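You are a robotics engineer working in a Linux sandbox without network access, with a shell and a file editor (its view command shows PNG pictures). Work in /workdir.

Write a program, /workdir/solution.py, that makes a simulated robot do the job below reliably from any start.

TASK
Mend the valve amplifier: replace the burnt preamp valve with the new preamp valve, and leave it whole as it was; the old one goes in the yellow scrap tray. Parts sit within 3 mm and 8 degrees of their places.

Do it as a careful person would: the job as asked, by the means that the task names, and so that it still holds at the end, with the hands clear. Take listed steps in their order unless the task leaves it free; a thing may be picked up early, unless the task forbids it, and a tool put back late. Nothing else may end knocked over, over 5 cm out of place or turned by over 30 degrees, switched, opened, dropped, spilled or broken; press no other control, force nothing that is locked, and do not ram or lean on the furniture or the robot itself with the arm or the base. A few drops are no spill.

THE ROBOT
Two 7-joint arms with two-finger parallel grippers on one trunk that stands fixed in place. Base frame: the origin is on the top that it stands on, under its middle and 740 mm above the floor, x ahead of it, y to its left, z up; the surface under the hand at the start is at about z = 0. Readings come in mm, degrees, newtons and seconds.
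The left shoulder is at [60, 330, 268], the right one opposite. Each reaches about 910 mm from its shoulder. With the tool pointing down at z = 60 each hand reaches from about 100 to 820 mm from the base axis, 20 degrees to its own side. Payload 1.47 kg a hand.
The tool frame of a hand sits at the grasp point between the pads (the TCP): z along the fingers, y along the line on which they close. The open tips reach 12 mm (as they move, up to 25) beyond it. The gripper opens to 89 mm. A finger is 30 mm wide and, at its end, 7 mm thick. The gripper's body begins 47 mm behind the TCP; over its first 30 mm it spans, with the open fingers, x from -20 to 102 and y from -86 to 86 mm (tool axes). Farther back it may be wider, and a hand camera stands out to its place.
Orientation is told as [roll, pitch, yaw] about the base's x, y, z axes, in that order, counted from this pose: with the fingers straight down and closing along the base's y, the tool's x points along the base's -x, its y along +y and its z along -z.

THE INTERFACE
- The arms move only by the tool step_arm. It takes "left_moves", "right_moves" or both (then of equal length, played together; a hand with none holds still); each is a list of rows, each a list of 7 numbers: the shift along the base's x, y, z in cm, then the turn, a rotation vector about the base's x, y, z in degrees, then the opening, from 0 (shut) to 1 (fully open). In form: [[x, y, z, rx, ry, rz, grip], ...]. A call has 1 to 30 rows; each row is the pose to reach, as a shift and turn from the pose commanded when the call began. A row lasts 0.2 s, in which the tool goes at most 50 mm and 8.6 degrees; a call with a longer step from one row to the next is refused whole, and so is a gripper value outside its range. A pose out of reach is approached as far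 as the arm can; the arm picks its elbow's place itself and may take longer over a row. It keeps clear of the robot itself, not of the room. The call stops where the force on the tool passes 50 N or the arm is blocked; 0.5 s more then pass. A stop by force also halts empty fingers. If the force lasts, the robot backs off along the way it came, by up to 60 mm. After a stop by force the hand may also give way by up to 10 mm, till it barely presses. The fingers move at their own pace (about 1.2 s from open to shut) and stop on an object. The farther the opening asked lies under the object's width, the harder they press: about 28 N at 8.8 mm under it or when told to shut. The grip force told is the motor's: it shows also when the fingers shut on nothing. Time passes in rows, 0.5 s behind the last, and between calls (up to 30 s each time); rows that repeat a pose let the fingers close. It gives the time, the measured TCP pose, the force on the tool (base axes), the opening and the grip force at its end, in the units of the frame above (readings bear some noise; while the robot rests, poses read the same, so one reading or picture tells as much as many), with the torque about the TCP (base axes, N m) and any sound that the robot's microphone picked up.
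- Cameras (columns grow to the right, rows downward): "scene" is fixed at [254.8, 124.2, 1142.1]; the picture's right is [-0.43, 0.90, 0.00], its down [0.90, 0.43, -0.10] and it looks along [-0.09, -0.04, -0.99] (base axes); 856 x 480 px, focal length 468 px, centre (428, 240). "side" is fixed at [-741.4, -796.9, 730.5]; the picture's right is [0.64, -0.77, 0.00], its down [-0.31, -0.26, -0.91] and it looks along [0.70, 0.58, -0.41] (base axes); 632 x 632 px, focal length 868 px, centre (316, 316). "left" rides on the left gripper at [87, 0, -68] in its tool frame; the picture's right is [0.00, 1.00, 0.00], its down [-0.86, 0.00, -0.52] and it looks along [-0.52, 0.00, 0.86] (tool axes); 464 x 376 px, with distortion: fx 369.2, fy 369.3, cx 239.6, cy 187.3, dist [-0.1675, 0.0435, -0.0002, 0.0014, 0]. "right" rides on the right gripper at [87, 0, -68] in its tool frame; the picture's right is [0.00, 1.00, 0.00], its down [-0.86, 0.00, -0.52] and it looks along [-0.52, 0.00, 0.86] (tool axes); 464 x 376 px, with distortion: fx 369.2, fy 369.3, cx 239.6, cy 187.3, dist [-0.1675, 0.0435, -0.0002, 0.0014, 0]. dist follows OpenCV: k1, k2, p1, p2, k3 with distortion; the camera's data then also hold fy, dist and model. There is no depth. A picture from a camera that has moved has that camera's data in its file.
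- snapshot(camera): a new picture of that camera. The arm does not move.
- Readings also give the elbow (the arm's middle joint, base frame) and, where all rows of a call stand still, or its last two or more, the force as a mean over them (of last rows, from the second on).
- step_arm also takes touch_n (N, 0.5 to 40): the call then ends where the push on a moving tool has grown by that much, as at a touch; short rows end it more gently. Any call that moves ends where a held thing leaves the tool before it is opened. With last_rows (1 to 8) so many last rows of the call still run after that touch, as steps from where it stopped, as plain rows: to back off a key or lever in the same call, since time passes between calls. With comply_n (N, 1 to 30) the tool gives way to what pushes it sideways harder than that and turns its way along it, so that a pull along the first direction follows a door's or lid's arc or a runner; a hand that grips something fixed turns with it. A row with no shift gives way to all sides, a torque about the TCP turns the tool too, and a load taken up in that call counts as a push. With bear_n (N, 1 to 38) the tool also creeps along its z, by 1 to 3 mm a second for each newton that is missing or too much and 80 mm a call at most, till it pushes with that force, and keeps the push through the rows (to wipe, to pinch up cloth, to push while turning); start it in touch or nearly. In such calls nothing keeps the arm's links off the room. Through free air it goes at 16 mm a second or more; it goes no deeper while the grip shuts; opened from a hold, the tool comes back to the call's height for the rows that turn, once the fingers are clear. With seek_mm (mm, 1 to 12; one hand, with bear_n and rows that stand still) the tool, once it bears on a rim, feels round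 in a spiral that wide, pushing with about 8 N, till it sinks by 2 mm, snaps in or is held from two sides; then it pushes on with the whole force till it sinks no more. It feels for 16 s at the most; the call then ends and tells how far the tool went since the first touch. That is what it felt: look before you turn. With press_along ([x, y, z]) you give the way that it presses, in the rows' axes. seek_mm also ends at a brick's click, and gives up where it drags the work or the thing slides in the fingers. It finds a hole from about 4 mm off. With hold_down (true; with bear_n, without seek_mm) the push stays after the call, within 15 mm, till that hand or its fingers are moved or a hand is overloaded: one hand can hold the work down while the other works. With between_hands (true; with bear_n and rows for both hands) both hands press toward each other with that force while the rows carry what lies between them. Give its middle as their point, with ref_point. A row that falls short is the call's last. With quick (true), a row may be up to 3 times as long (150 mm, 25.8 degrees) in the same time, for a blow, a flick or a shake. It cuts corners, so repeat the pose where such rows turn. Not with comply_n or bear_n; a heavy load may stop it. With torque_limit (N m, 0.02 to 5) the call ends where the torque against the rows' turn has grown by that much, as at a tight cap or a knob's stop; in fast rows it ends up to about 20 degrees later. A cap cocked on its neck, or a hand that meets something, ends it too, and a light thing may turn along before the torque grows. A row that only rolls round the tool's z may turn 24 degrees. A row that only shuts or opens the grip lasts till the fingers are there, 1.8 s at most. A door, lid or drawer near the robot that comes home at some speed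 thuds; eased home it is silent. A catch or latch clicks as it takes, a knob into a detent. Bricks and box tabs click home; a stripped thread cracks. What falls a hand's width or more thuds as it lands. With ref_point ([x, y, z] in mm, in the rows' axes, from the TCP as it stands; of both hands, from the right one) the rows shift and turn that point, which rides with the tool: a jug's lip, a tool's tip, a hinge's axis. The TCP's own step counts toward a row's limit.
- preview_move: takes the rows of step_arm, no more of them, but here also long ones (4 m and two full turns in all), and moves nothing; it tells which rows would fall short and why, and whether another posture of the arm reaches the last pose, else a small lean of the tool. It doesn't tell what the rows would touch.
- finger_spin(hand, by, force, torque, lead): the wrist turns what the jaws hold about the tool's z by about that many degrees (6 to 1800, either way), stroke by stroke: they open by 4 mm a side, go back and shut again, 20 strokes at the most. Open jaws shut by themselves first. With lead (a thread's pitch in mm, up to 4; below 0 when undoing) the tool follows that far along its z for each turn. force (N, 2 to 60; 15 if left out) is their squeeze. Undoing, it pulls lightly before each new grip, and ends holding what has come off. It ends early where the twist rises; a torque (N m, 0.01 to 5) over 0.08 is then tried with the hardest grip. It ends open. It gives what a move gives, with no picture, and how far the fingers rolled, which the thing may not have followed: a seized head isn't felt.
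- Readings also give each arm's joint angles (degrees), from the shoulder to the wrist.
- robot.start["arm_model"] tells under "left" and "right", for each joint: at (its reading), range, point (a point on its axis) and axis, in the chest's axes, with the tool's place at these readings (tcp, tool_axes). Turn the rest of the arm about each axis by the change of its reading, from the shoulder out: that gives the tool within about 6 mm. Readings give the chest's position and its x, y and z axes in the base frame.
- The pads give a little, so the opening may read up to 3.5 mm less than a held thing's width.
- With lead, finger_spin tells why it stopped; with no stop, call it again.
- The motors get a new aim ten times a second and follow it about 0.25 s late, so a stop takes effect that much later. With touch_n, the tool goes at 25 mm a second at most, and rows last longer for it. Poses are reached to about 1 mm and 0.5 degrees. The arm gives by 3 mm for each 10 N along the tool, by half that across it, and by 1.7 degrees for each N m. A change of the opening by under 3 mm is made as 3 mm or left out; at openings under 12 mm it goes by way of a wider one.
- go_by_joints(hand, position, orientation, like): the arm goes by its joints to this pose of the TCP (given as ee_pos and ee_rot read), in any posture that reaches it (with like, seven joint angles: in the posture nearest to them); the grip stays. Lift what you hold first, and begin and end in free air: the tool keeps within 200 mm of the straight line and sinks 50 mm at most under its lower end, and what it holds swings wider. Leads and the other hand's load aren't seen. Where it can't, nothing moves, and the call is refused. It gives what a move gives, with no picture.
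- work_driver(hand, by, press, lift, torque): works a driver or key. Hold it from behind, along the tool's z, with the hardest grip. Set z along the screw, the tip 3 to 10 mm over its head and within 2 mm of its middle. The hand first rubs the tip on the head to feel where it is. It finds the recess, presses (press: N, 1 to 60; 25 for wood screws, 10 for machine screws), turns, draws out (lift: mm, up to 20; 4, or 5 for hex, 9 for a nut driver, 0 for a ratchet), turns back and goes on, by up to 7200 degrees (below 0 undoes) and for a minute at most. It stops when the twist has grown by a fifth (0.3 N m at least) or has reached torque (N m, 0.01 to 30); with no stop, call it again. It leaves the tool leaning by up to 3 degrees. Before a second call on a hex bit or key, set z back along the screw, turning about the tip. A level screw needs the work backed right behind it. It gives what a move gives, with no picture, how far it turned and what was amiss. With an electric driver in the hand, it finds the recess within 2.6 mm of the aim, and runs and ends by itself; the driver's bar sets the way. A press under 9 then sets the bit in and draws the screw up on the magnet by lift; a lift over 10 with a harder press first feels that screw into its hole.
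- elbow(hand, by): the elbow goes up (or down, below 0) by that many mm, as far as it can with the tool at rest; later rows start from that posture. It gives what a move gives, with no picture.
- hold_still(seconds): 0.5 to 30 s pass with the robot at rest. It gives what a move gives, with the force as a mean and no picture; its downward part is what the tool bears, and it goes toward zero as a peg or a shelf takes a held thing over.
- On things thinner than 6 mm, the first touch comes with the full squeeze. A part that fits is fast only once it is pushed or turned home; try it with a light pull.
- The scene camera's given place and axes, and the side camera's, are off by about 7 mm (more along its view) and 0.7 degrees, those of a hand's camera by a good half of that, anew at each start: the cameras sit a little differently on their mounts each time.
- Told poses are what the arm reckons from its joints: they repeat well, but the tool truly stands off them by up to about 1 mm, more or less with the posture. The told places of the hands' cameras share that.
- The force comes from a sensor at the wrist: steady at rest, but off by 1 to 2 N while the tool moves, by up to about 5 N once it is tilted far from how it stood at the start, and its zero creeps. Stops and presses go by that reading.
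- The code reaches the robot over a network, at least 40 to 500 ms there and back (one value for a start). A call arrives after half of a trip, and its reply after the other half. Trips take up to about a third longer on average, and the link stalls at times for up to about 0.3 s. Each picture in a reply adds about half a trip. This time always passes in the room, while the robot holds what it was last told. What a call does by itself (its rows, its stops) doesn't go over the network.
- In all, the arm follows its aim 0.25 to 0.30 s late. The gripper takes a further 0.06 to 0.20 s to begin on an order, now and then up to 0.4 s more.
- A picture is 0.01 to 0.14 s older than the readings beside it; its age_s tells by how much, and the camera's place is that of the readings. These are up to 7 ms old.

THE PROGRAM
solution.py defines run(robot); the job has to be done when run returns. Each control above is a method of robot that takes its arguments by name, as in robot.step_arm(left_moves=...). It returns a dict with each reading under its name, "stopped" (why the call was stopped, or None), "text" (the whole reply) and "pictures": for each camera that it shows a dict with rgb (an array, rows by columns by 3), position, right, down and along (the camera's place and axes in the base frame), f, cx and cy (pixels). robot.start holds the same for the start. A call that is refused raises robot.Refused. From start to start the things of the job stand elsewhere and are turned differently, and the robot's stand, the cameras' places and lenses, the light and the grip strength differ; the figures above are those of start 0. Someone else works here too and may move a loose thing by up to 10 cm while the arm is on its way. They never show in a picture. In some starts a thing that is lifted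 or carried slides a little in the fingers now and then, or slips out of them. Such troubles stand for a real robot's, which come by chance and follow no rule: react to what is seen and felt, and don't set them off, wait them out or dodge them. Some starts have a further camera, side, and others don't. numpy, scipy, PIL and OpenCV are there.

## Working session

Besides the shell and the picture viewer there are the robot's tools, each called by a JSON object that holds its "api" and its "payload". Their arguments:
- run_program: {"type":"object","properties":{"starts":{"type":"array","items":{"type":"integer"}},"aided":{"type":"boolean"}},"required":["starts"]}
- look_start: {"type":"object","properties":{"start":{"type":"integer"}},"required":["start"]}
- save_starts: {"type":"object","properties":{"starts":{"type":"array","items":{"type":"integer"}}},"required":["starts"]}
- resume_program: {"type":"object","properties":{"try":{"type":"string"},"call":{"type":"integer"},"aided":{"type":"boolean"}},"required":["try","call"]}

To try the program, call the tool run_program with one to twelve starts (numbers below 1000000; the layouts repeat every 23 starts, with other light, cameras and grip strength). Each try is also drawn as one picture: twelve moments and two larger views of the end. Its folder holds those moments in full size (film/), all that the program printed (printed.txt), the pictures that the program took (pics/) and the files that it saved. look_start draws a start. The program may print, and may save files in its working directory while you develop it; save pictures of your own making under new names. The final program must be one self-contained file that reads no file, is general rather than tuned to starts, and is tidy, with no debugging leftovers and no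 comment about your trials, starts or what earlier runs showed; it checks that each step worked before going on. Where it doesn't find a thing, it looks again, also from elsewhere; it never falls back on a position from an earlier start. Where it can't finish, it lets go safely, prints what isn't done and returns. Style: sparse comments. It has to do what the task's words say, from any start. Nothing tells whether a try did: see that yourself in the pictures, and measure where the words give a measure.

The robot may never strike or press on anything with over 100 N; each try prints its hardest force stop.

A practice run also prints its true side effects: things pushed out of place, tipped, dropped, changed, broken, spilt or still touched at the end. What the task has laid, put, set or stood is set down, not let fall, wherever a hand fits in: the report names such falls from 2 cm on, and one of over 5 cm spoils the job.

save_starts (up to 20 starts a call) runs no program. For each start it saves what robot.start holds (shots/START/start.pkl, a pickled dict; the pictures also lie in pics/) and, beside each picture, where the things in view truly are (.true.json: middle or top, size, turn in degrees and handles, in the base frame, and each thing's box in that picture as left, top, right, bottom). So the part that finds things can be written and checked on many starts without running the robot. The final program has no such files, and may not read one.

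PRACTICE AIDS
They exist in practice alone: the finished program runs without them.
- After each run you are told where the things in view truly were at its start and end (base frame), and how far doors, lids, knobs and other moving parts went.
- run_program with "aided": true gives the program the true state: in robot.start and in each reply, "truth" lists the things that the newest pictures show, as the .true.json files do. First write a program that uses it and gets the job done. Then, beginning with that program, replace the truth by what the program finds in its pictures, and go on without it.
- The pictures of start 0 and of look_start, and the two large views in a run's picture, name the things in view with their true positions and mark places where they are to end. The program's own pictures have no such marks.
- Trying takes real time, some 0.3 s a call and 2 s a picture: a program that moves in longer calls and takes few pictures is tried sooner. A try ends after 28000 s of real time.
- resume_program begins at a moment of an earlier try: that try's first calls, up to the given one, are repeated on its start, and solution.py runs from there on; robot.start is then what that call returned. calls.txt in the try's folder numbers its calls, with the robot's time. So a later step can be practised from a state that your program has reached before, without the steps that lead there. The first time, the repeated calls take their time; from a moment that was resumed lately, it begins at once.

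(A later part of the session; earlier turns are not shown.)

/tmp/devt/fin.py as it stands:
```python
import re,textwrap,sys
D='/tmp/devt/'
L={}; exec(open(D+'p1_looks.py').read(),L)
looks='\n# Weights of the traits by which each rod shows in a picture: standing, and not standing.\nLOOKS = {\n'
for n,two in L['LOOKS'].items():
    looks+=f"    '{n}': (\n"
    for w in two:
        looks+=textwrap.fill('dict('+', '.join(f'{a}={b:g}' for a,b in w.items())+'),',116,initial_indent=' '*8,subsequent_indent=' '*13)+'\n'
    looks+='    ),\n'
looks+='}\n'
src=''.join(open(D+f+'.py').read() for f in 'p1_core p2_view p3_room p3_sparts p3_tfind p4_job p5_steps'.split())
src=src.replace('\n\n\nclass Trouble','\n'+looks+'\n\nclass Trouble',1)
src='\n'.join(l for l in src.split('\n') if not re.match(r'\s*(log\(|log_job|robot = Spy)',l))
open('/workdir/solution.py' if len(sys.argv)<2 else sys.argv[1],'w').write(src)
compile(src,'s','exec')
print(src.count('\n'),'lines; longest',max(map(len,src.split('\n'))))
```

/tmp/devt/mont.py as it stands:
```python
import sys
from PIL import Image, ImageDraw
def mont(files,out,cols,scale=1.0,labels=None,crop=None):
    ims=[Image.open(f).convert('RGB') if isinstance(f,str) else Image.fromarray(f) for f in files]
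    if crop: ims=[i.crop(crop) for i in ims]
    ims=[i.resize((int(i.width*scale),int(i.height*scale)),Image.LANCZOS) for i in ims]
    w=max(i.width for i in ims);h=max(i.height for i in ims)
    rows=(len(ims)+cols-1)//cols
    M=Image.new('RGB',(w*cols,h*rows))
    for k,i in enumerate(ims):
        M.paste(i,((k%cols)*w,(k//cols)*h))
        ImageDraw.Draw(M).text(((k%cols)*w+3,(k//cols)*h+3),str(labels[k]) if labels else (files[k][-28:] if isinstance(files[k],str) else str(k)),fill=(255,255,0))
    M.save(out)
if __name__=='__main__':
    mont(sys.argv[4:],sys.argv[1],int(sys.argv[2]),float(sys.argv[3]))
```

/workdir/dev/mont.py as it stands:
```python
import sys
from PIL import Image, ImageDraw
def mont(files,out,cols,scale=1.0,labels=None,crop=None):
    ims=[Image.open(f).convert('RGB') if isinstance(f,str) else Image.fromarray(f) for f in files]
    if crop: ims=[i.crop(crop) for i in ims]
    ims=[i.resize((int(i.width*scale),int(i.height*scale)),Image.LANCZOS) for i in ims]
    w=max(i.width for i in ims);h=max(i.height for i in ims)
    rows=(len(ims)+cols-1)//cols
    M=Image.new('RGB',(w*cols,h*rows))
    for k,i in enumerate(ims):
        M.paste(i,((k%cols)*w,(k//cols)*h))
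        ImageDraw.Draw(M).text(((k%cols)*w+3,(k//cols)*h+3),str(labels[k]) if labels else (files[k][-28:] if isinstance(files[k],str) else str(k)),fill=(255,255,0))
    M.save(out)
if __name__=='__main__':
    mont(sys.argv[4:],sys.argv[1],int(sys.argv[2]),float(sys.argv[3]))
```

```bash
cd /workdir/runs; for s in 360 364 354; do echo == $s; grep -nE "TROUBLE|found|lead|grasp|DROP|sight|heard: thud" 059_start$s/log.txt | cut -c1-190| head -42; done
```

```text
== 360
30:grasp 0.0 30 [135.29  19.73 176.  ] [ 0.   -0.   90.06] 42.0
55:45 step l t 87.7 [139.1, 109.7, 193.0] [0.0, -0.3, 12.1] F [0.4, 0.2, 0.2] M [-0.03, 0.05, -0.01] w 0.0 J [97, -53, -23, 161, -20, 71, -78]  ['heard: thud']
56:DROP shield [139.1, 109.7, 193.0]
57:TROUBLE the arm was stopped on its way | T [-152.0, 157.0, -594.0] -137.0 156
58:46 step l t 90.1 [139.0, 109.6, 259.7] [0.1, 0.0, 12.1] F [0.3, 0.1, 0.1] M [-0.02, 0.04, 0.0] w 0.0 J [99, -54, -20, 150, -16, 82, -78]  ['heard: thud, thud']
112:lead [ 105.13 -281.33    0.    123.74   90.  ] -2.45
119:found [  42.9  -274.72   -0.   -168.38   90.  ] -3.59 | T [-361.0, -35.0, -711.0] -117.0 180
120:TROUBLE the shield is nowhere to be seen | T [-361.0, -35.0, -711.0] -117.0 180
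179:lead [ 103.34 -276.39    0.    111.85   93.91] -1.84
184:found [ 101.08 -274.57    0.    116.57   98.88] -2.24 | T [-361.0, -35.0, -711.0] -117.0 180
185:TROUBLE the shield is out of reach | T [-361.0, -35.0, -711.0] -117.0 180
194:lead [ 106.37 -276.88    0.    126.23   90.  ] -1.48
201:found [ 107.82 -275.05    0.    107.09   90.  ] -5.97 | T [-361.0, -35.0, -711.0] -117.0 180
214:lead [  98.74 -278.78    0.    117.1    90.  ] -2.41
234:TROUBLE the shield is nowhere to be seen | T [-361.0, -35.0, -711.0] -117.0 180
242:lead [ 105.13 -276.56    0.    126.44   90.  ] -1.51
249:found [  38.83 -270.82   -0.    186.84   90.  ] -3.16 | T [-361.0, -35.0, -711.0] -117.0 180
263:lead [ 105.   -281.03    0.    123.58   90.  ] -2.1
270:found [  41.93 -270.36   -0.    187.71   90.  ] -3.92 | T [-361.0, -35.0, -711.0] -117.0 180
292:TROUBLE the shield is nowhere to be seen | T [-361.0, -35.0, -711.0] -117.0 180
301:lead [ 105.54 -276.93    0.    126.54   90.  ] -1.31
308:found [  38.78 -271.05   -0.    187.57   90.  ] -2.85 | T [-361.0, -35.0, -711.0] -117.0 180
322:lead [ 106.28 -281.16    0.    122.85   90.  ] -2.77
329:found [  30.57 -276.78   -0.    183.73   90.  ] -3.33 | T [-361.0, -35.0, -711.0] -117.0 180
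349:TROUBLE the shield is out of reach | T [-361.0, -35.0, -711.0] -117.0 180
== 364
30:grasp 0.0 30 [135.33  20.33 176.  ] [ 0.    0.   90.04] 42.0
60:grasp 13.67 44 [263.94 231.26  50.9 ] [ 0.    0.   90.04] 42.0
72:DROP shield [156.0, 122.9, 194.3]
73:TROUBLE the arm was stopped on its way | T [177.0, 194.0, 13.0] 2.0 90
82:lead [175.95 164.32   0.   269.09  78.09] 3.19
89:found [177.96 167.84   0.   268.63  87.79] 4.42 | T [177.0, 194.0, 13.0] 2.0 90
113:grasp 272.14 44 [180.49 199.42  30.89] [ -6.43   3.07 -91.38] 42.0
115:sight -2.36 | T [177.0, 194.0, 13.0] 2.0 90
128:grasp 84.74 44 [161.75 638.73  30.47] [ 40.05  30.75 -99.12] 42.0
130:sight 5.02 | T [172.0, 647.0, 13.0] -15.0 90
146:grasp 13.68 44 [164.3  651.51  48.29] [ 0.    0.   -8.96] 42.0
151:grasp 0.02 44 [153.04 651.15  49.23] [  0. -46.   0.] 42.0
168:grasp 87.36 44 [167.6  642.11  31.04] [ 29.26 -22.38 101.94] 42.0
170:sight -16.21 | T [165.0, 653.0, 13.0] -165.0 90
179:lead [172.4  625.89   0.   284.02  90.  ] 6.11
186:found [172.24 626.66   0.   286.15  90.  ] 6.59 | T [165.0, 653.0, 13.0] -165.0 90
189:grasp 87.48 44 [166.79 645.49  31.23] [ 29.54 -22.2  103.02] 42.0
191:sight -16.2 | T [165.0, 653.0, 13.0] -165.0 90
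204:TROUBLE the shield could not be gripped the right way | T [164.0, 652.0, 29.0] 33.0 0
209:grasp 13.67 44 [164.7  650.99  46.84] [0.   0.   0.04] 42.0
== 354
30:grasp 0.0 30 [135.12  20.11 176.  ] [ 0.   -0.   90.05] 42.0
54:44 step l t 69.6 [142.6, 120.8, 192.4] [-0.1, -0.1, 15.9] F [-0.2, 0.0, -0.3] M [0.0, -0.02, 0.0] w 37.5 J [95, -56, -23, 162, -20, 73, -75]  ['heard: thud']
56:DROP shield [142.5, 120.8, 192.2]
57:TROUBLE the arm was stopped on its way | T [140.0, 105.0, 89.0] -79.0 0
66:lead [142.21 105.64  60.     2.34   0.  ] 2.79
73:found [142.54 104.81  60.     0.92   0.  ] 2.94 | T [140.0, 105.0, 89.0] -79.0 0
76:grasp 43.73 37 [142.54 104.81 111.  ] [ 0.    0.   78.43] 42.0
91:grasp 13.86 44 [275.68 242.75  51.1 ] [   0.      0.   -149.95] 42.0
101:TROUBLE the arm was stopped on its way | T [235.0, 194.0, 14.0] -98.0 91
110:lead [266.17 207.85   0.    -9.3   90.  ] 5.05
118:found [265.76 208.49   0.    -9.83  90.  ] 3.86 | T [238.0, 214.0, 13.0] 81.0 90
122:grasp 188.57 44 [245.81 211.95  31.62] [ 2.57 29.93 -9.6 ] 42.0
124:sight -1.11 | T [238.0, 214.0, 13.0] 81.0 90
137:grasp 89.99 44 [157.23 637.98  31.7 ] [  45.66   26.39 -113.02] 42.0
139:sight 6.66 | T [167.0, 649.0, 13.0] -30.0 90
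178:TROUBLE the arm was stopped on its way | T [216.0, 715.0, 13.0] 51.0 90
194:lead [225.62 771.84   0.   142.52  90.  ] 4.5
204:found [227.54 772.47   0.   140.56  90.  ] 4.87 | T [248.0, 754.0, 13.0] -129.0 90
211:grasp 90.24 44 [237.53 764.25  31.7 ] [-53.29  19.1  131.9 ] 42.0
213:sight 3.09 | T [248.0, 754.0, 13.0] -129.0 90
301:grasp 13.96 44 [180.04 705.49  49.95] [  0.     0.   -89.95] 42.0
```

```bash
cd /workdir/dev; cat fin.py; python3 fin.py; python3 /tmp/unused.py /workdir/solution.py; awk 'length>120' /workdir/solution.py; wc -l /workdir/solution.py; grep -n -B3 -A26 "^LOOKS" /workdir/solution.py; diff old/final_054.py /workdir/solution.py
```

```text
import re,textwrap,sys
D='/workdir/dev/'
L={}; exec(open(D+'p1_looks.py').read(),L)
looks='\n# Weights of the traits by which each rod shows in a picture: standing, and not standing.\nLOOKS = {\n'
for n,two in L['LOOKS'].items():
    looks+=f"    '{n}': (\n"
    for w in two:
        looks+=textwrap.fill('dict('+', '.join(f'{a}={b:g}' for a,b in w.items())+'),',116,initial_indent=' '*8,subsequent_indent=' '*13)+'\n'
    looks+='    ),\n'
looks+='}\n'
src=''.join(open(D+f+'.py').read() for f in 'p1_core p2_view p3_room p3_sparts p3_tfind p3_ucage p4_job p5_steps'.split())
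src=src.replace('\n\n\nclass Trouble','\n'+looks+'\n\nclass Trouble',1)
src='\n'.join(l for l in src.split('\n') if not re.match(r'\s*(log\(|log_job|robot = Spy)',l))
open('/workdir/solution.py' if len(sys.argv)<2 else sys.argv[1],'w').write(src)
compile(src,'s','exec')
print(src.count('\n'),'lines; longest',max(map(len,src.split('\n'))))
1616 lines; longest 120
unused in outline 389 {'view'}
unused in way_out 513 {'T'}
unused in outline 551 {'view'}
unused in outline 654 {'view'}
unused in outline 685 {'view'}
unused defs set()
unused attrs set()
unused names {'_'}
unused imports set()
undefined set()
1616 /workdir/solution.py
18-LIGHTER, REDDER, WARMER = np.array([[.3, .5, .2], [.7, -.7, 0], [.7, .1, -.6]])
19-
20-# Weights of the traits by which each rod shows in a picture: standing, and not standing.
21:LOOKS = {
22-    'new valve': (
23-        dict(busy_cap=4.8, busy_body=1.3, busy_ground=-4, tint=-6.9, band=-1.5, core=0.5, sharp_side=3.5,
24-             dark_head=4.6, sharp_head=5.3, dark_foot=-3.2, sharp_foot=5.7, dark_neck=2.5, sharp_neck=3.7, rings=1,
25-             busy_pins=-0.3, bias=-21.3),
26-        dict(busy_cap=5.6, busy_body=-0.4, busy_ground=-1.3, tint=-4.7, cap=1.3, core=1.2, sharp_side=0.6,
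27-             dark_head=4, sharp_head=3.5, dark_foot=0.7, sharp_foot=3.8, dark_neck=-0.3, sharp_neck=0.9, rings=6.2,
28-             pins=1.9, busy_pins=1.1, busy_pip=3.7, busy_beyond=-1.3, bright_pins=1.8, stripe=4.1, bias=-19.2),
29-    ),
30-    'burnt valve': (
31-        dict(tint=1.4, cap=2.2, band=-1.9, core=-0.9, sharp_side=1.2, dark_head=-2.7, sharp_head=0.9,
32-             sharp_foot=1.3, dark_neck=-1.5, rings=3, bias=-12.2),
33-        dict(cap=1.4, band=-3.4, dark_side=2.1, sharp_side=2.8, dark_head=-3.8, sharp_head=1.4, sharp_foot=1.7,
34-             dark_neck=-3, rings=-1.4, pip=-0.6, comb_cap=-1.8, busy_pins=0.9, busy_pip=1.9, bright_pins=0.5,
35-             stripe=1.9, bias=-18.2),
36-    ),
37-    'shield': (
38-        dict(dark_side=-0.4, sharp_side=1.5, dark_head=-3.6, sharp_head=0.5, dark_neck=-3.8, sharp_neck=1.2,
39-             hole=5.2, streak=-0.5, bias=-11.1),
40-        dict(tint=-6.5, busy_ground=-5, hole=-2, face_lip=12, ring=7, bias=-11.5),
41-        dict(tint=-2.2, cap=-1.3, band=0.7, core=2, dark_side=-3.6, dark_head=0.6, sharp_head=-1.8, sharp_foot=2.2,
42-             sharp_neck=8.3, hole=7.4, face_lip=-6, mouth=7.9, lip=7.9, mouth_spot=-3.9, face_seen=-1.5,
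43-             mouth_seen=-3, ends=5.9, comb=9.6, streak=2.6, bias=-19.1),
44-    ),
45-}
46-
47-
39a40
>         dict(tint=-6.5, busy_ground=-5, hole=-2, face_lip=12, ring=7, bias=-11.5),
431c432
<     def without(self, part):
---
>     def without(self, name):
434c435
<         rest.put(part.name)
---
>         rest.put(name)
445c446
<                            for name, top in self.things.items()], 0)
---
>                            for name, top in self.things.items() if name != 'berth'], 0)
713c714
<         self.rod, self.views, self.room, self.near = rod, views, room.without(rod), near
---
>         self.rod, self.views, self.room, self.near = rod, views, room.without(rod.name).without('berth'), near
810a812
>                          ring=np.tanh((end(0, .93) - np.maximum(end(0, .68), end(0, 1.2))) / .15) * face,
832c834
<         score = np.where(tilt == 0, *scores)
---
>         score = np.where(tilt == 0, np.max(scores[:-1], 0), scores[-1])
945,948c947,950
<         columns = [room.disc(foot - [back, 0, 0], 63 - back / 3, 900)
<                    for foot, back in product((arm.shoulder, self.other.shoulder), (0, 45))]
<         room.put('robot', *columns, room.disc(np.zeros(3), 46, 45), room.block(Pose([-9, 0, 0]), (81, 25), 100),
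<                  room.block(Pose([-100, 0, 0]), (90, 25), 900))
---
>         feet = arm.shoulder, self.other.shoulder
>         room.put('robot', *(room.disc(foot, 48, 900) for foot in feet), room.disc(np.zeros(3), 46, 45),
>                  room.block(Pose([-9, 0, 0]), (81, 25), 100), room.block(Pose([-100, 0, 0]), (90, 25), 900))
>         room.put('berth', *(room.disc(foot - [back, 0, 0], 63 - back / 3, 900) for foot in feet for back in (0, 45)))
979c981,985
<         share = np.linspace(0, 1, len(poses))
---
>         straight, share = np.array([q for q, _ in poses]), np.linspace(0, 1, len(poses))
>         ends = (straight[[0, -1]] - arm.shoulder) @ [1, 1j, 0]
>         arc = np.linspace(*abs(ends), len(poses)) * np.exp(1j * np.linspace(*np.angle(ends), len(poses)))
>         arc = np.c_[arm.shoulder[:2] + np.c_[arc.real, arc.imag], straight[:, 2]]
>         bows = (0, 0), (45, 0), (90, 0), (140, 0), (0, 45), (0, 110), (0, -45), (60, 60), (60, -60), (-40, 0)
983,984c989
<         for bow in ((0, 0), (45, 0), (90, 0), (140, 0), (0, 45), (0, 110), (0, -45), (60, 60), (60, -60), (-40, 0)):
<             track = np.array([q for q, _ in poses]) + np.sin(np.pi * share)[:, None] * [*bow, 0]
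---
>         for track in [straight + np.sin(np.pi * share)[:, None] * [*bow, 0] for bow in bows] + [arc]:
990c995
<             tracks.append((crowded + np.hypot(*bow) / 4 + lift.max(), track, lift))
---
>             tracks.append((crowded + np.linalg.norm(track - straight, axis=1).max() / 4 + lift.max(), track, lift))
1088c1093
<         arm, room, grasps = self.arm, self.room.without(part), part.grasps()
---
>         arm, room, grasps = self.arm, self.room.without(part.name), part.grasps()
1229,1231c1234,1236
<                 if self.travel(p + UP * 26, T, then=p):
<                     slid = self.lower(p, 2)
<                     if -10 < slid < 26:
---
>                 if self.travel(p + UP * 35, T, then=p):
>                     slid = self.lower(p, 2, 26)
>                     if abs(slid) < 33:
1362c1367
<             part.find_stripe(views, self.room.without(part))
---
>             part.find_stripe(views, self.room.without(part.name))
1570c1575
<         if self.shield.lost and np.linalg.norm((self.shield.pose.p - self.socket.pose.p)[:2]) < 20:
---
>         if self.shield.lost and np.linalg.norm((self.shield.pose.p - self.socket.pose.p)[:2]) < 45:
```

```bash
cd /workdir/dev; sed -i "s/in a picture: standing, and not standing\./in a picture: standing (the shield on either end), and fallen./" fin.py; python3 fin.py; grep -n "^# Weights" ../solution.py; cp ../solution.py old/final_060.py
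```

```text
1616 lines; longest 120
20:# Weights of the traits by which each rod shows in a picture: standing (the shield on either end), and fallen.
```

{"api": "run_program", "payload": {"starts": [1036,1037,1038,1039,1040,1041,1042,1043,1044,1045,1046,1047]}}

```text
start 1036: the program ran to its end; ended at 350 s after 196 calls; force stops 0; side effects: none; picture: runs/060_start1036/film.png
truly, at the start (base frame, mm): new preamp valve middle [131.0, -202.0, 39.0], turned -113.0 degrees; power valve middle [135.0, 20.0, 100.0], turned -90.0 degrees; rectifier valve middle [135.0, -36.0, 96.0], turned -90.0 degrees; valve shield middle [135.0, 76.0, 89.0], turned -90.0 degrees; valve cage middle [135.0, 20.0, 115.0], turned -90.0 degrees; yellow scrap tray top [265.0, -332.0, 4.0], turned 90.0 degrees; blue mini plug middle [374.0, -292.0, 5.0], turned 90.0 degrees; blue mini plug middle [374.0, -258.0, 5.0], turned 90.0 degrees; blue mini plug middle [374.0, -328.0, 5.0], turned 90.0 degrees; blue mini plug middle [374.0, -222.0, 5.0], turned 90.0 degrees; blue mini plug middle [374.0, -188.0, 5.0], turned 90.0 degrees; yellow scrap tray middle [265.0, -332.0, 13.0], turned -90.0 degrees; blue harness lead middle [449.0, -309.0, 2.0]; blue harness lead middle [449.0, -239.0, 2.0]; amplifier leaflet middle [460.0, 141.0, 133.0], turned -88.0 degrees; blue mini plug middle [374.0, -152.0, 5.0], turned 90.0 degrees
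truly, at the end (base frame, mm): new preamp valve middle [135.0, 76.0, 89.0], turned -91.0 degrees; power valve middle [135.0, 20.0, 100.0], turned -90.0 degrees; rectifier valve middle [135.0, -36.0, 96.0], turned -90.0 degrees; valve shield middle [135.0, 76.0, 89.0], turned -80.0 degrees; valve cage middle [135.0, 20.0, 115.0], turned -90.0 degrees; burnt preamp valve middle [267.0, -333.0, 31.0], turned -81.0 degrees; yellow scrap tray top [265.0, -332.0, 4.0], turned 90.0 degrees; valve amplifier middle [158.0, 20.0, 59.0], turned -90.0 degrees; spare valve board middle [88.0, -197.0, 11.0], turned -93.0 degrees; amplifier leaflet middle [460.0, 141.0, 133.0], turned -88.0 degrees; blue mini plug middle [374.0, -152.0, 5.0], turned 90.0 degrees; blue mini plug middle [374.0, -188.0, 5.0], turned 90.0 degrees
Trouble: the arm was stopped on its way.
The amplifier is mended.

start 1037: the program ran to its end; ended at 331 s after 185 calls; force stops 0; side effects: none; picture: runs/060_start1037/film.png
truly, at the start (base frame, mm): new preamp valve middle [115.0, -221.0, 39.0], turned 76.0 degrees; valve cage middle [135.0, 70.0, 115.0], turned -90.0 degrees; yellow scrap tray top [265.0, -282.0, 4.0], turned 90.0 degrees; amplifier leaflet middle [466.0, 230.0, 133.0], turned -84.0 degrees; blue mini plug middle [374.0, -138.0, 5.0], turned 90.0 degrees; blue mini plug middle [374.0, -172.0, 5.0], turned 90.0 degrees; blue mini plug middle [374.0, -102.0, 5.0], turned 90.0 degrees; blue mini plug middle [374.0, -208.0, 5.0], turned 90.0 degrees; blue mini plug middle [374.0, -242.0, 5.0], turned 90.0 degrees; blue harness lead middle [449.0, -119.0, 2.0]; blue harness lead middle [449.0, -189.0, 2.0]; blue mini plug middle [374.0, -278.0, 5.0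], turned 90.0 degrees; blue harness lead middle [449.0, -259.0, 2.0]; yellow scrap tray middle [265.0, -282.0, 13.0], turned -90.0 degrees; valve amplifier middle [158.0, 70.0, 59.0], turned -90.0 degrees; spare valve board middle [127.0, -186.0, 11.0], turned -105.0 degrees
truly, at the end (base frame, mm): new preamp valve middle [135.0, 126.0, 89.0], turned -92.0 degrees; valve cage middle [135.0, 70.0, 115.0], turned -90.0 degrees; burnt preamp valve middle [267.0, -282.0, 31.0], turned -88.0 degrees; yellow scrap tray top [265.0, -282.0, 4.0], turned 90.0 degrees; valve amplifier middle [158.0, 70.0, 59.0], turned -90.0 degrees; spare valve board middle [127.0, -186.0, 11.0], turned -105.0 degrees; blue mini plug middle [374.0, -102.0, 5.0], turned 90.0 degrees; amplifier leaflet middle [466.0, 230.0, 133.0], turned -84.0 degrees; blue mini plug middle [374.0, -138.0, 5.0], turned 90.0 degrees
The amplifier is mended.

start 1038: the program ran to its end; ended at 316 s after 154 calls; force stops 0; side effects: none; picture: runs/060_start1038/film.png
truly, at the start (base frame, mm): new preamp valve middle [148.0, -101.0, 27.0], turned -39.0 degrees; power valve middle [135.0, 70.0, 100.0], turned -90.0 degrees; rectifier valve middle [135.0, 14.0, 96.0], turned -90.0 degrees; valve shield middle [135.0, 126.0, 89.0], turned -90.0 degrees; valve cage middle [135.0, 70.0, 115.0], turned -90.0 degrees; yellow scrap tray top [265.0, -282.0, 4.0], turned 90.0 degrees; amplifier leaflet middle [450.0, 165.0, 133.0], turned -97.0 degrees; blue mini plug middle [374.0, -138.0, 5.0], turned 90.0 degrees; blue mini plug middle [374.0, -102.0, 5.0], turned 90.0 degrees; blue mini plug middle [374.0, -172.0, 5.0], turned 90.0 degrees; blue mini plug middle [374.0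, -208.0, 5.0], turned 90.0 degrees; blue harness lead middle [449.0, -120.0, 2.0]; blue harness lead middle [449.0, -190.0, 2.0]; blue mini plug middle [374.0, -242.0, 5.0], turned 90.0 degrees; blue mini plug middle [374.0, -278.0, 5.0], turned 90.0 degrees
truly, at the end (base frame, mm): new preamp valve middle [135.0, 126.0, 89.0], turned -92.0 degrees; power valve middle [135.0, 70.0, 100.0], turned -90.0 degrees; rectifier valve middle [135.0, 14.0, 96.0], turned -90.0 degrees; valve shield middle [135.0, 126.0, 89.0], turned -92.0 degrees; valve cage middle [135.0, 70.0, 115.0], turned -90.0 degrees; burnt preamp valve middle [267.0, -282.0, 31.0], turned -92.0 degrees; yellow scrap tray top [265.0, -282.0, 4.0], turned 90.0 degrees; valve amplifier middle [158.0, 70.0, 59.0], turned -90.0 degrees; spare valve board middle [92.0, -160.0, 11.0], turned -92.0 degrees; amplifier leaflet middle [450.0, 165.0, 133.0], turned -97.0 degrees; blue mini plug middle [374.0, -102.0, 5.0], turned 90.0 degrees; blue mini plug middle [374.0, -138.0, 5.0], turned 90.0 degrees
The amplifier is mended.

start 1039: the program ran to its end; ended at 263 s after 155 calls; force stops 0; side effects: none; picture: runs/060_start1039/film.png
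truly, at the start (base frame, mm): new preamp valve middle [142.0, -214.0, 27.0], turned 44.0 degrees; rectifier valve middle [135.0, 14.0, 96.0], turned -90.0 degrees; valve cage middle [135.0, 70.0, 115.0], turned -90.0 degrees; yellow scrap tray top [265.0, -282.0, 4.0], turned 90.0 degrees; amplifier leaflet middle [453.0, 154.0, 133.0], turned -87.0 degrees; valve amplifier middle [158.0, 70.0, 59.0], turned -90.0 degrees; blue mini plug middle [374.0, -138.0, 5.0], turned 90.0 degrees; blue mini plug middle [374.0, -102.0, 5.0], turned 90.0 degrees; blue mini plug middle [374.0, -172.0, 5.0], turned 90.0 degrees; blue mini plug middle [374.0, -208.0, 5.0], turned 90.0 degrees; blue harness lead middle [449.0, -119.0, 2.0]; blue harness lead middle [449.0, -189.0, 2.0]; blue mini plug middle [374.0, -242.0, 5.0], turned 90.0 degrees; blue mini plug middle [374.0, -278.0, 5.0], turned 90.0 degrees; blue harness lead middle [449.0, -259.0, 2.0]
truly, at the end (base frame, mm): new preamp valve middle [135.0, 126.0, 89.0], turned -90.0 degrees; rectifier valve middle [135.0, 14.0, 96.0], turned -90.0 degrees; valve cage middle [135.0, 70.0, 115.0], turned -90.0 degrees; burnt preamp valve middle [267.0, -283.0, 31.0], turned -92.0 degrees; yellow scrap tray top [265.0, -282.0, 4.0], turned 90.0 degrees; valve amplifier middle [158.0, 70.0, 59.0], turned -90.0 degrees; spare valve board middle [90.0, -156.0, 11.0], turned -84.0 degrees; amplifier leaflet middle [453.0, 154.0, 133.0], turned -87.0 degrees; blue mini plug middle [374.0, -102.0, 5.0], turned 90.0 degrees; blue mini plug middle [374.0, -138.0, 5.0], turned 90.0 degrees
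The amplifier is mended.

start 1040: the program ran to its end; ended at 394 s after 191 calls; force stops 0; side effects: none; picture: runs/060_start1040/film.png
truly, at the start (base frame, mm): new preamp valve middle [112.0, -139.0, 24.0], turned 14.0 degrees; power valve middle [135.0, 20.0, 100.0], turned -90.0 degrees; rectifier valve middle [135.0, -36.0, 96.0], turned -90.0 degrees; valve shield middle [135.0, 76.0, 89.0], turned -90.0 degrees; valve cage middle [135.0, 20.0, 115.0], turned -90.0 degrees; yellow scrap tray top [265.0, -332.0, 4.0], turned 90.0 degrees; amplifier leaflet middle [443.0, 118.0, 133.0], turned -92.0 degrees; blue mini plug middle [374.0, -292.0, 5.0], turned 90.0 degrees; blue mini plug middle [374.0, -328.0, 5.0], turned 90.0 degrees; blue mini plug middle [374.0, -258.0, 5.0], turned 90.0 degrees; blue mini plug middle [374.0, -222.0, 5.0], turned 90.0 degrees; yellow scrap tray middle [265.0, -332.0, 13.0], turned -90.0 degrees; blue harness lead middle [449.0, -309.0, 2.0]; blue mini plug middle [374.0, -188.0, 5.0], turned 90.0 degrees; blue harness lead middle [449.0, -239.0, 2.0]; blue mini plug middle [374.0, -152.0, 5.0], turned 90.0 degrees
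truly, at the end (base frame, mm): new preamp valve middle [135.0, 76.0, 89.0], turned -91.0 degrees; power valve middle [135.0, 20.0, 100.0], turned -90.0 degrees; rectifier valve middle [135.0, -36.0, 96.0], turned -90.0 degrees; valve shield middle [135.0, 76.0, 89.0], turned -92.0 degrees; valve cage middle [135.0, 20.0, 115.0], turned -90.0 degrees; burnt preamp valve middle [267.0, -334.0, 31.0], turned -88.0 degrees; yellow scrap tray top [265.0, -332.0, 4.0], turned 90.0 degrees; valve amplifier middle [158.0, 20.0, 59.0], turned -90.0 degrees; spare valve board middle [88.0, -213.0, 11.0], turned -89.0 degrees; amplifier leaflet middle [443.0, 118.0, 133.0], turned -92.0 degrees; blue mini plug middle [374.0, -152.0, 5.0], turned 90.0 degrees; blue mini plug middle [374.0, -188.0, 5.0], turned 90.0 degrees
The amplifier is mended.

start 1041: the program ran to its end; ended at 279 s after 153 calls; force stops 0; side effects: none; picture: runs/060_start1041/film.png
truly, at the start (base frame, mm): new preamp valve middle [83.0, -166.0, 39.0], turned -61.0 degrees; power valve middle [135.0, 70.0, 100.0], turned -90.0 degrees; valve shield middle [135.0, 126.0, 89.0], turned -90.0 degrees; valve cage middle [135.0, 70.0, 115.0], turned -90.0 degrees; yellow scrap tray top [265.0, -282.0, 4.0], turned 90.0 degrees; amplifier leaflet middle [457.0, 176.0, 133.0], turned -93.0 degrees; valve amplifier middle [158.0, 70.0, 59.0], turned -90.0 degrees; blue mini plug middle [374.0, -138.0, 5.0], turned 90.0 degrees; blue mini plug middle [374.0, -102.0, 5.0], turned 90.0 degrees; blue mini plug middle [374.0, -172.0, 5.0], turned 90.0 degrees; blue mini plug middle [374.0, -208.0, 5.0], turned 90.0 degrees; blue harness lead middle [449.0, -120.0, 2.0];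 blue harness lead middle [449.0, -190.0, 2.0]; blue mini plug middle [374.0, -242.0, 5.0], turned 90.0 degrees; blue mini plug middle [374.0, -278.0, 5.0], turned 90.0 degrees; blue harness lead middle [449.0, -260.0, 2.0]
truly, at the end (base frame, mm): new preamp valve middle [135.0, 126.0, 89.0], turned -91.0 degrees; power valve middle [135.0, 70.0, 100.0], turned -90.0 degrees; valve shield middle [135.0, 126.0, 89.0], turned -90.0 degrees; valve cage middle [135.0, 70.0, 115.0], turned -90.0 degrees; burnt preamp valve middle [267.0, -282.0, 31.0], turned -92.0 degrees; yellow scrap tray top [265.0, -282.0, 4.0], turned 90.0 degrees; valve amplifier middle [158.0, 70.0, 59.0], turned -90.0 degrees; spare valve board middle [110.0, -146.0, 11.0], turned -102.0 degrees; amplifier leaflet middle [457.0, 176.0, 133.0], turned -93.0 degrees; blue mini plug middle [374.0, -102.0, 5.0], turned 90.0 degrees; blue mini plug middle [374.0, -138.0, 5.0], turned 90.0 degrees
The amplifier is mended.

start 1042: the program ran to its end; ended at 360 s after 184 calls; force stops 0; side effects: none; picture: runs/060_start1042/film.png
truly, at the start (base frame, mm): new preamp valve middle [67.0, -219.0, 39.0], turned -20.0 degrees; power valve middle [135.0, 20.0, 100.0], turned -90.0 degrees; rectifier valve middle [135.0, -36.0, 96.0], turned -90.0 degrees; valve shield middle [135.0, 76.0, 89.0], turned -90.0 degrees; valve cage middle [135.0, 20.0, 115.0], turned -90.0 degrees; yellow scrap tray top [265.0, -332.0, 4.0], turned 90.0 degrees; amplifier leaflet middle [456.0, 154.0, 133.0], turned -69.0 degrees; blue mini plug middle [374.0, -258.0, 5.0], turned 90.0 degrees; blue mini plug middle [374.0, -292.0, 5.0], turned 90.0 degrees; blue mini plug middle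 [374.0, -222.0, 5.0], turned 90.0 degrees; valve amplifier middle [158.0, 20.0, 59.0], turned -90.0 degrees; blue mini plug middle [374.0, -328.0, 5.0], turned 90.0 degrees; blue mini plug middle [374.0, -188.0, 5.0], turned 90.0 degrees; blue harness lead middle [449.0, -239.0, 2.0]; blue harness lead middle [449.0, -309.0, 2.0]; blue mini plug middle [374.0, -152.0, 5.0], turned 90.0 degrees
truly, at the end (base frame, mm): new preamp valve middle [136.0, 76.0, 89.0], turned -89.0 degrees; power valve middle [135.0, 20.0, 100.0], turned -90.0 degrees; rectifier valve middle [135.0, -36.0, 96.0], turned -90.0 degrees; valve shield middle [135.0, 76.0, 89.0], turned -98.0 degrees; valve cage middle [135.0, 20.0, 115.0], turned -90.0 degrees; burnt preamp valve middle [266.0, -333.0, 31.0], turned -78.0 degrees; yellow scrap tray top [265.0, -332.0, 4.0], turned 90.0 degrees; valve amplifier middle [158.0, 20.0, 59.0], turned -90.0 degrees; spare valve board middle [102.0, -213.0, 11.0], turned -92.0 degrees; amplifier leaflet middle [456.0, 154.0, 133.0], turned -69.0 degrees; blue mini plug middle [374.0, -152.0, 5.0], turned 90.0 degrees; blue mini plug middle [374.0, -188.0, 5.0], turned 90.0 degrees
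The amplifier is mended.

start 1043: the program ran to its end; ended at 249 s after 157 calls; force stops 0; side effects: none; picture: runs/060_start1043/film.png
truly, at the start (base frame, mm): new preamp valve middle [145.0, -181.0, 39.0], turned 73.0 degrees; power valve middle [135.0, 20.0, 100.0], turned -90.0 degrees; rectifier valve middle [135.0, -36.0, 96.0], turned -90.0 degrees; valve shield middle [135.0, 76.0, 89.0], turned -90.0 degrees; valve cage middle [135.0, 20.0, 115.0], turned -90.0 degrees; yellow scrap tray top [265.0, -332.0, 4.0], turned 90.0 degrees; amplifier leaflet middle [449.0, 138.0, 133.0], turned -91.0 degrees; valve amplifier middle [158.0, 20.0, 59.0], turned -90.0 degrees; blue mini plug middle [374.0, -152.0, 5.0], turned 90.0 degrees; blue harness lead middle [449.0, -170.0, 2.0]; blue mini plug middle [374.0, -188.0, 5.0], turned 90.0 degrees; blue mini plug middle [374.0, -222.0, 5.0], turned 90.0 degrees; blue harness lead middle [449.0, -240.0, 2.0]; blue mini plug middle [374.0, -258.0, 5.0], turned 90.0 degrees
truly, at the end (base frame, mm): new preamp valve middle [135.0, 76.0, 89.0], turned -91.0 degrees; power valve middle [135.0, 20.0, 100.0], turned -90.0 degrees; rectifier valve middle [135.0, -36.0, 96.0], turned -90.0 degrees; valve shield middle [135.0, 76.0, 89.0], turned -92.0 degrees; valve cage middle [135.0, 20.0, 115.0], turned -90.0 degrees; burnt preamp valve middle [267.0, -333.0, 31.0], turned -88.0 degrees; yellow scrap tray top [265.0, -332.0, 4.0], turned 90.0 degrees; valve amplifier middle [158.0, 20.0, 59.0], turned -90.0 degrees; spare valve board middle [106.0, -206.0, 11.0], turned -91.0 degrees; amplifier leaflet middle [449.0, 138.0, 133.0], turned -91.0 degrees; blue mini plug middle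 [374.0, -152.0, 5.0], turned 90.0 degrees; blue mini plug middle [374.0, -188.0, 5.0], turned 90.0 degrees
The amplifier is mended.

start 1044: the program ran to its end; ended at 276 s after 156 calls; force stops 0; side effects: none; picture: runs/060_start1044/film.png
truly, at the start (base frame, mm): new preamp valve middle [69.0, -158.0, 39.0], turned 141.0 degrees; power valve middle [135.0, 20.0, 100.0], turned -90.0 degrees; rectifier valve middle [135.0, -36.0, 96.0], turned -90.0 degrees; valve shield middle [135.0, 76.0, 89.0], turned -90.0 degrees; valve cage middle [135.0, 20.0, 115.0], turned -90.0 degrees; yellow scrap tray top [265.0, -332.0, 4.0], turned 90.0 degrees; amplifier leaflet middle [462.0, 165.0, 133.0], turned -102.0 degrees; valve amplifier middle [158.0, 20.0, 59.0], turned -90.0 degrees; blue mini plug middle [374.0, -328.0, 5.0], turned 90.0 degrees; blue mini plug middle [374.0, -292.0, 5.0], turned 90.0 degrees; blue mini plug middle [374.0, -258.0, 5.0], turned 90.0 degrees; yellow scrap tray middle [265.0, -332.0, 13.0], turned -90.0 degrees; blue mini plug middle [374.0, -222.0, 5.0], turned 90.0 degrees; blue harness lead middle [449.0, -309.0, 2.0]; blue mini plug middle [374.0, -188.0, 5.0], turned 90.0 degrees; blue harness lead middle [449.0, -239.0, 2.0]
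truly, at the end (base frame, mm): new preamp valve middle [136.0, 76.0, 89.0], turned -89.0 degrees; power valve middle [135.0, 20.0, 100.0], turned -90.0 degrees; rectifier valve middle [135.0, -36.0, 96.0], turned -90.0 degrees; valve shield middle [135.0, 76.0, 89.0], turned -94.0 degrees; valve cage middle [135.0, 20.0, 115.0], turned -90.0 degrees; burnt preamp valve middle [265.0, -333.0, 31.0], turned -89.0 degrees; yellow scrap tray top [265.0, -332.0, 4.0], turned 90.0 degrees; valve amplifier middle [158.0, 20.0, 59.0], turned -90.0 degrees; spare valve board middle [96.0, -199.0, 11.0], turned -93.0 degrees; amplifier leaflet middle [462.0, 165.0, 133.0], turned -102.0 degrees; blue mini plug middle [374.0, -152.0, 5.0], turned 90.0 degrees; blue mini plug middle [374.0, -188.0, 5.0], turned 90.0 degrees
The amplifier is mended.

start 1045: the program ran to its end; ended at 365 s after 197 calls; force stops 0; side effects: none; picture: runs/060_start1045/film.png
truly, at the start (base frame, mm): new preamp valve middle [43.0, -174.0, 27.0], turned 100.0 degrees; valve cage middle [135.0, 70.0, 115.0], turned -90.0 degrees; yellow scrap tray top [265.0, -282.0, 4.0], turned 90.0 degrees; amplifier leaflet middle [445.0, 136.0, 133.0], turned -90.0 degrees; blue mini plug middle [374.0, -172.0, 5.0], turned 90.0 degrees; blue mini plug middle [374.0, -138.0, 5.0], turned 90.0 degrees; blue mini plug middle [374.0, -208.0, 5.0], turned 90.0 degrees; blue mini plug middle [374.0, -102.0, 5.0], turned 90.0 degrees; blue mini plug middle [374.0, -242.0, 5.0], turned 90.0 degrees; blue harness lead middle [449.0, -189.0, 2.0]; blue harness lead middle [449.0, -119.0, 2.0]; blue mini plug middle [374.0, -278.0, 5.0], turned 90.0 degrees; blue harness lead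 middle [449.0, -259.0, 2.0]; yellow scrap tray middle [265.0, -282.0, 13.0], turned -90.0 degrees; valve amplifier middle [158.0, 70.0, 59.0], turned -90.0 degrees
truly, at the end (base frame, mm): new preamp valve middle [135.0, 126.0, 89.0], turned -91.0 degrees; valve cage middle [135.0, 70.0, 115.0], turned -90.0 degrees; burnt preamp valve middle [265.0, -282.0, 31.0], turned -75.0 degrees; yellow scrap tray top [265.0, -282.0, 4.0], turned 90.0 degrees; valve amplifier middle [158.0, 70.0, 59.0], turned -90.0 degrees; amplifier leaflet middle [445.0, 136.0, 133.0], turned -90.0 degrees; spare valve board middle [98.0, -213.0, 11.0], turned -103.0 degrees; blue mini plug middle [374.0, -102.0, 5.0], turned 90.0 degrees; blue mini plug middle [374.0, -138.0, 5.0], turned 90.0 degrees
Trouble: the cage did not come up.
Trouble: the cage did not come up.
The amplifier is mended.

start 1046: the program ran to its end; ended at 295 s after 183 calls; force stops 0; side effects: none; picture: runs/060_start1046/film.png
truly, at the start (base frame, mm): new preamp valve middle [159.0, -254.0, 39.0], turned 90.0 degrees; valve cage middle [135.0, 20.0, 115.0], turned -90.0 degrees; yellow scrap tray top [265.0, -332.0, 4.0], turned 90.0 degrees; amplifier leaflet middle [451.0, 173.0, 133.0], turned -104.0 degrees; blue mini plug middle [374.0, -292.0, 5.0], turned 90.0 degrees; blue mini plug middle [374.0, -258.0, 5.0], turned 90.0 degrees; blue mini plug middle [374.0, -328.0, 5.0], turned 90.0 degrees; blue mini plug middle [374.0, -222.0, 5.0], turned 90.0 degrees; yellow scrap tray middle [265.0, -332.0, 13.0], turned -90.0 degrees; blue mini plug middle [374.0, -188.0, 5.0], turned 90.0 degrees; blue harness lead middle [449.0, -309.0, 2.0]; blue harness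 lead middle [449.0, -239.0, 2.0]; blue mini plug middle [374.0, -152.0, 5.0], turned 90.0 degrees; valve amplifier middle [158.0, 20.0, 59.0], turned -90.0 degrees; blue harness lead middle [449.0, -169.0, 2.0]
truly, at the end (base frame, mm): new preamp valve middle [135.0, 76.0, 89.0], turned -90.0 degrees; valve cage middle [135.0, 20.0, 115.0], turned -90.0 degrees; burnt preamp valve middle [267.0, -333.0, 31.0], turned -92.0 degrees; yellow scrap tray top [265.0, -332.0, 4.0], turned 90.0 degrees; valve amplifier middle [158.0, 20.0, 59.0], turned -90.0 degrees; spare valve board middle [124.0, -209.0, 11.0], turned -83.0 degrees; amplifier leaflet middle [451.0, 173.0, 133.0], turned -104.0 degrees; blue mini plug middle [374.0, -152.0, 5.0], turned 90.0 degrees; blue mini plug middle [374.0, -188.0, 5.0], turned 90.0 degrees
The amplifier is mended.

start 1047: the program ran to its end; ended at 370 s after 224 calls; force stops 0; side effects: none; picture: runs/060_start1047/film.png
truly, at the start (base frame, mm): new preamp valve middle [143.0, -159.0, 27.0], turned 72.0 degrees; power valve middle [135.0, 20.0, 100.0], turned -90.0 degrees; rectifier valve middle [135.0, -36.0, 96.0], turned -90.0 degrees; valve shield middle [135.0, 76.0, 89.0], turned -90.0 degrees; valve cage middle [135.0, 20.0, 115.0], turned -90.0 degrees; yellow scrap tray top [265.0, -332.0, 4.0], turned 90.0 degrees; blue mini plug middle [374.0, -292.0, 5.0], turned 90.0 degrees; blue mini plug middle [374.0, -328.0, 5.0], turned 90.0 degrees; blue mini plug middle [374.0, -258.0, 5.0], turned 90.0 degrees; amplifier leaflet middle [447.0, 134.0, 133.0], turned -90.0 degrees; blue mini plug middle [374.0, -222.0, 5.0], turned 90.0 degrees; yellow scrap tray middle [265.0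, -332.0, 13.0], turned -90.0 degrees; blue harness lead middle [449.0, -309.0, 2.0]; blue mini plug middle [374.0, -188.0, 5.0], turned 90.0 degrees; blue harness lead middle [449.0, -239.0, 2.0]; blue mini plug middle [374.0, -152.0, 5.0], turned 90.0 degrees
truly, at the end (base frame, mm): new preamp valve middle [135.0, 76.0, 89.0], turned -91.0 degrees; power valve middle [135.0, 20.0, 100.0], turned -90.0 degrees; rectifier valve middle [135.0, -36.0, 96.0], turned -90.0 degrees; valve shield middle [135.0, 76.0, 89.0], turned -97.0 degrees; valve cage middle [135.0, 20.0, 115.0], turned -90.0 degrees; burnt preamp valve middle [268.0, -330.0, 31.0], turned -87.0 degrees; yellow scrap tray top [265.0, -332.0, 4.0], turned 90.0 degrees; valve amplifier middle [158.0, 20.0, 59.0], turned -90.0 degrees; spare valve board middle [88.0, -187.0, 11.0], turned -88.0 degrees; amplifier leaflet middle [447.0, 134.0, 133.0], turned -90.0 degrees; blue mini plug middle [374.0, -152.0, 5.0], turned 90.0 degrees; blue mini plug middle [374.0, -188.0, 5.0], turned 90.0 degrees
Trouble: the arm was stopped on its way.
The amplifier is mended.
```

```bash
cd /workdir/runs; head -c 900 060_start1036/calls.txt; echo; for s in 1036 1045 1047; do echo == $s; grep -niE "thud|stopped|left the|slip" 060_start$s/calls.txt | cut -c1-260 | head -12; done; for s in 1037 1039 1045 1046; do ls 060_start$s/pics/*.png | tail -5 | tr '\n' ' '; echo; done; cat 060_start1045/printed.txt
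```

```text
1 2.2 s go_by_joints
2 4.4 s go_by_joints
3 5.5 s step_arm
4 8.5 s go_by_joints
5 8.8 s snapshot
6 11.8 s go_by_joints
7 12.1 s snapshot
8 14.7 s go_by_joints
9 15.0 s snapshot
10 17.8 s preview_move
11 21.3 s step_arm
12 21.6 s snapshot
13 22.2 s preview_move
14 25.3 s step_arm
15 25.6 s snapshot
16 26.3 s preview_move
17 29.9 s step_arm
18 30.2 s snapshot
19 34.7 s step_arm
20 35.2 s preview_move
21 36.6 s step_arm
22 37.0 s snapshot
23 38.4 s step_arm
24 41.3 s step_arm
25 43.0 s step_arm
26 43.2 s snapshot
27 47.9 s step_arm
28 48.8 s preview_move
29 53.2 s step_arm
30 56.9 s step_arm
31 58.3 s step_arm
32 60.2 s step_arm
33 61.6 s step_arm
34 63.1 s elbow
35 63.8 s preview_move
36 67.8 s step_arm
37 68.1 s snapshot
38 69.5 s step_arm
39 72.4 s step_arm
40 74.1 s step_arm
41 74.4 s snapshot
42 78.2 s step_arm
43 78.8 s preview_move
44 81.8 s step_arm
45 85.5 s step_arm
46 87.0 s step
== 1036
== 1045
== 1047
060_start1037/pics/194_left.png 060_start1037/pics/198_left.png 060_start1037/pics/203_left.png 060_start1037/pics/208_left.png 060_start1037/pics/217_left.png 
060_start1039/pics/162_left.png 060_start1039/pics/167_left.png 060_start1039/pics/171_left.png 060_start1039/pics/177_left.png 060_start1039/pics/186_left.png 
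060_start1045/pics/208_left.png 060_start1045/pics/212_left.png 060_start1045/pics/217_left.png 060_start1045/pics/222_left.png 060_start1045/pics/231_left.png 
060_start1046/pics/191_left.png 060_start1046/pics/195_left.png 060_start1046/pics/200_left.png 060_start1046/pics/205_left.png 060_start1046/pics/214_left.png 
Trouble: the cage did not come up.
Trouble: the cage did not come up.
The amplifier is mended.
```

View /workdir/runs/060_start1045/film.png

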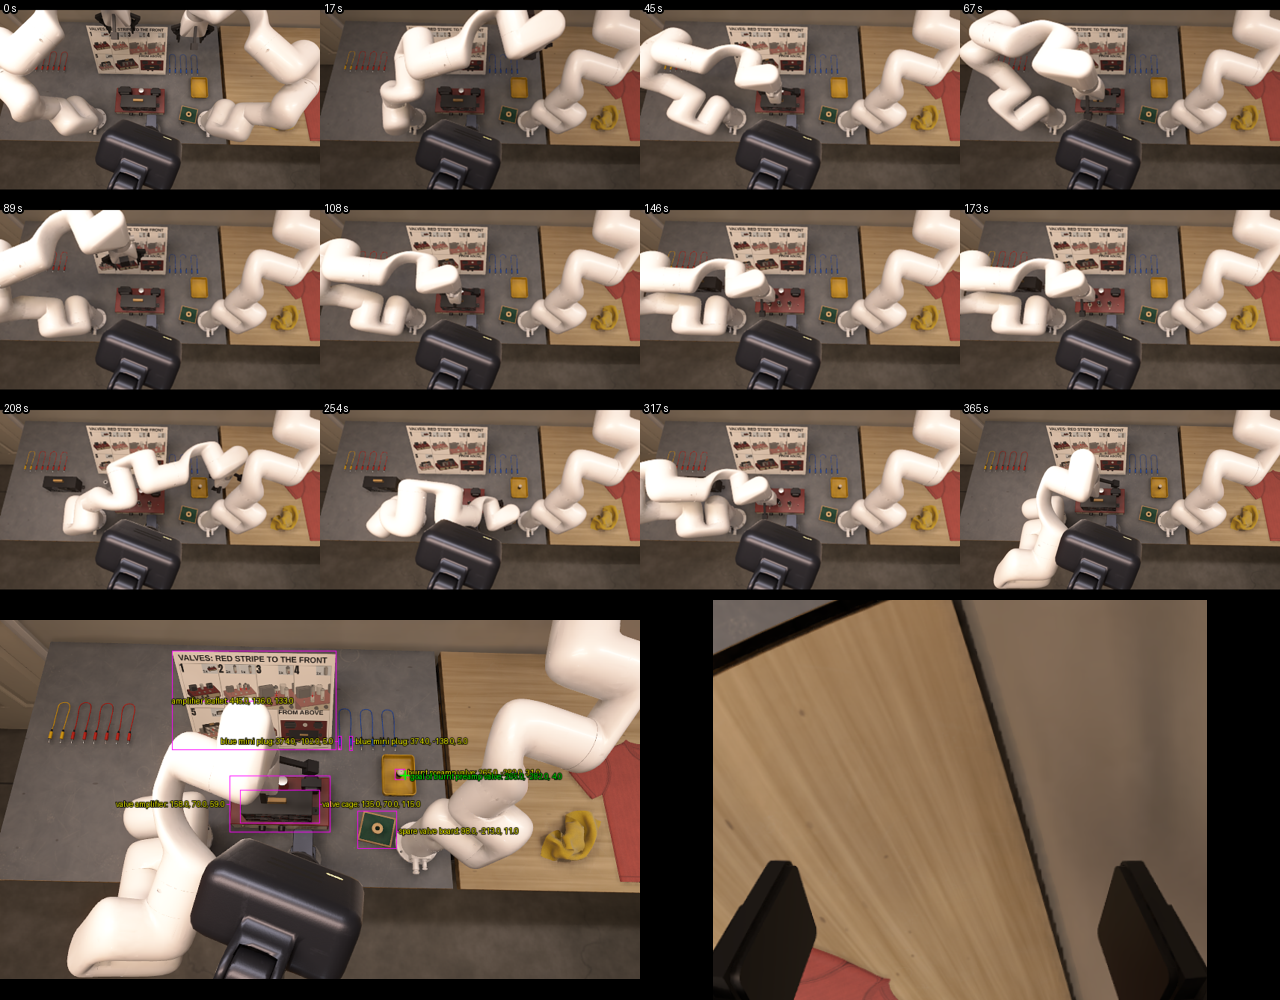

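```bash
cd /workdir/runs; F=""; for s in 1037 1039 1045 1046; do F="$F $(ls 060_start$s/pics/*_left.png | tail -5 | sed -n '1p;4p' | tr '\n' ' ')"; done; python3 ../dev/mont.py /tmp/m.png 4 0.8 $F
python3 ../dev/mont.py /tmp/a.png 9 0.38 $(ls 060_start1036/pics/*_left.png); python3 ../dev/mont.py /tmp/b.png 9 0.38 $(ls 060_start1047/pics/*_left.png);  python3 ../dev/mont.py /tmp/c.png 9 0.38 $(ls 060_start1045/pics/*_left.png | head -27)
```

```text
(no output)
```

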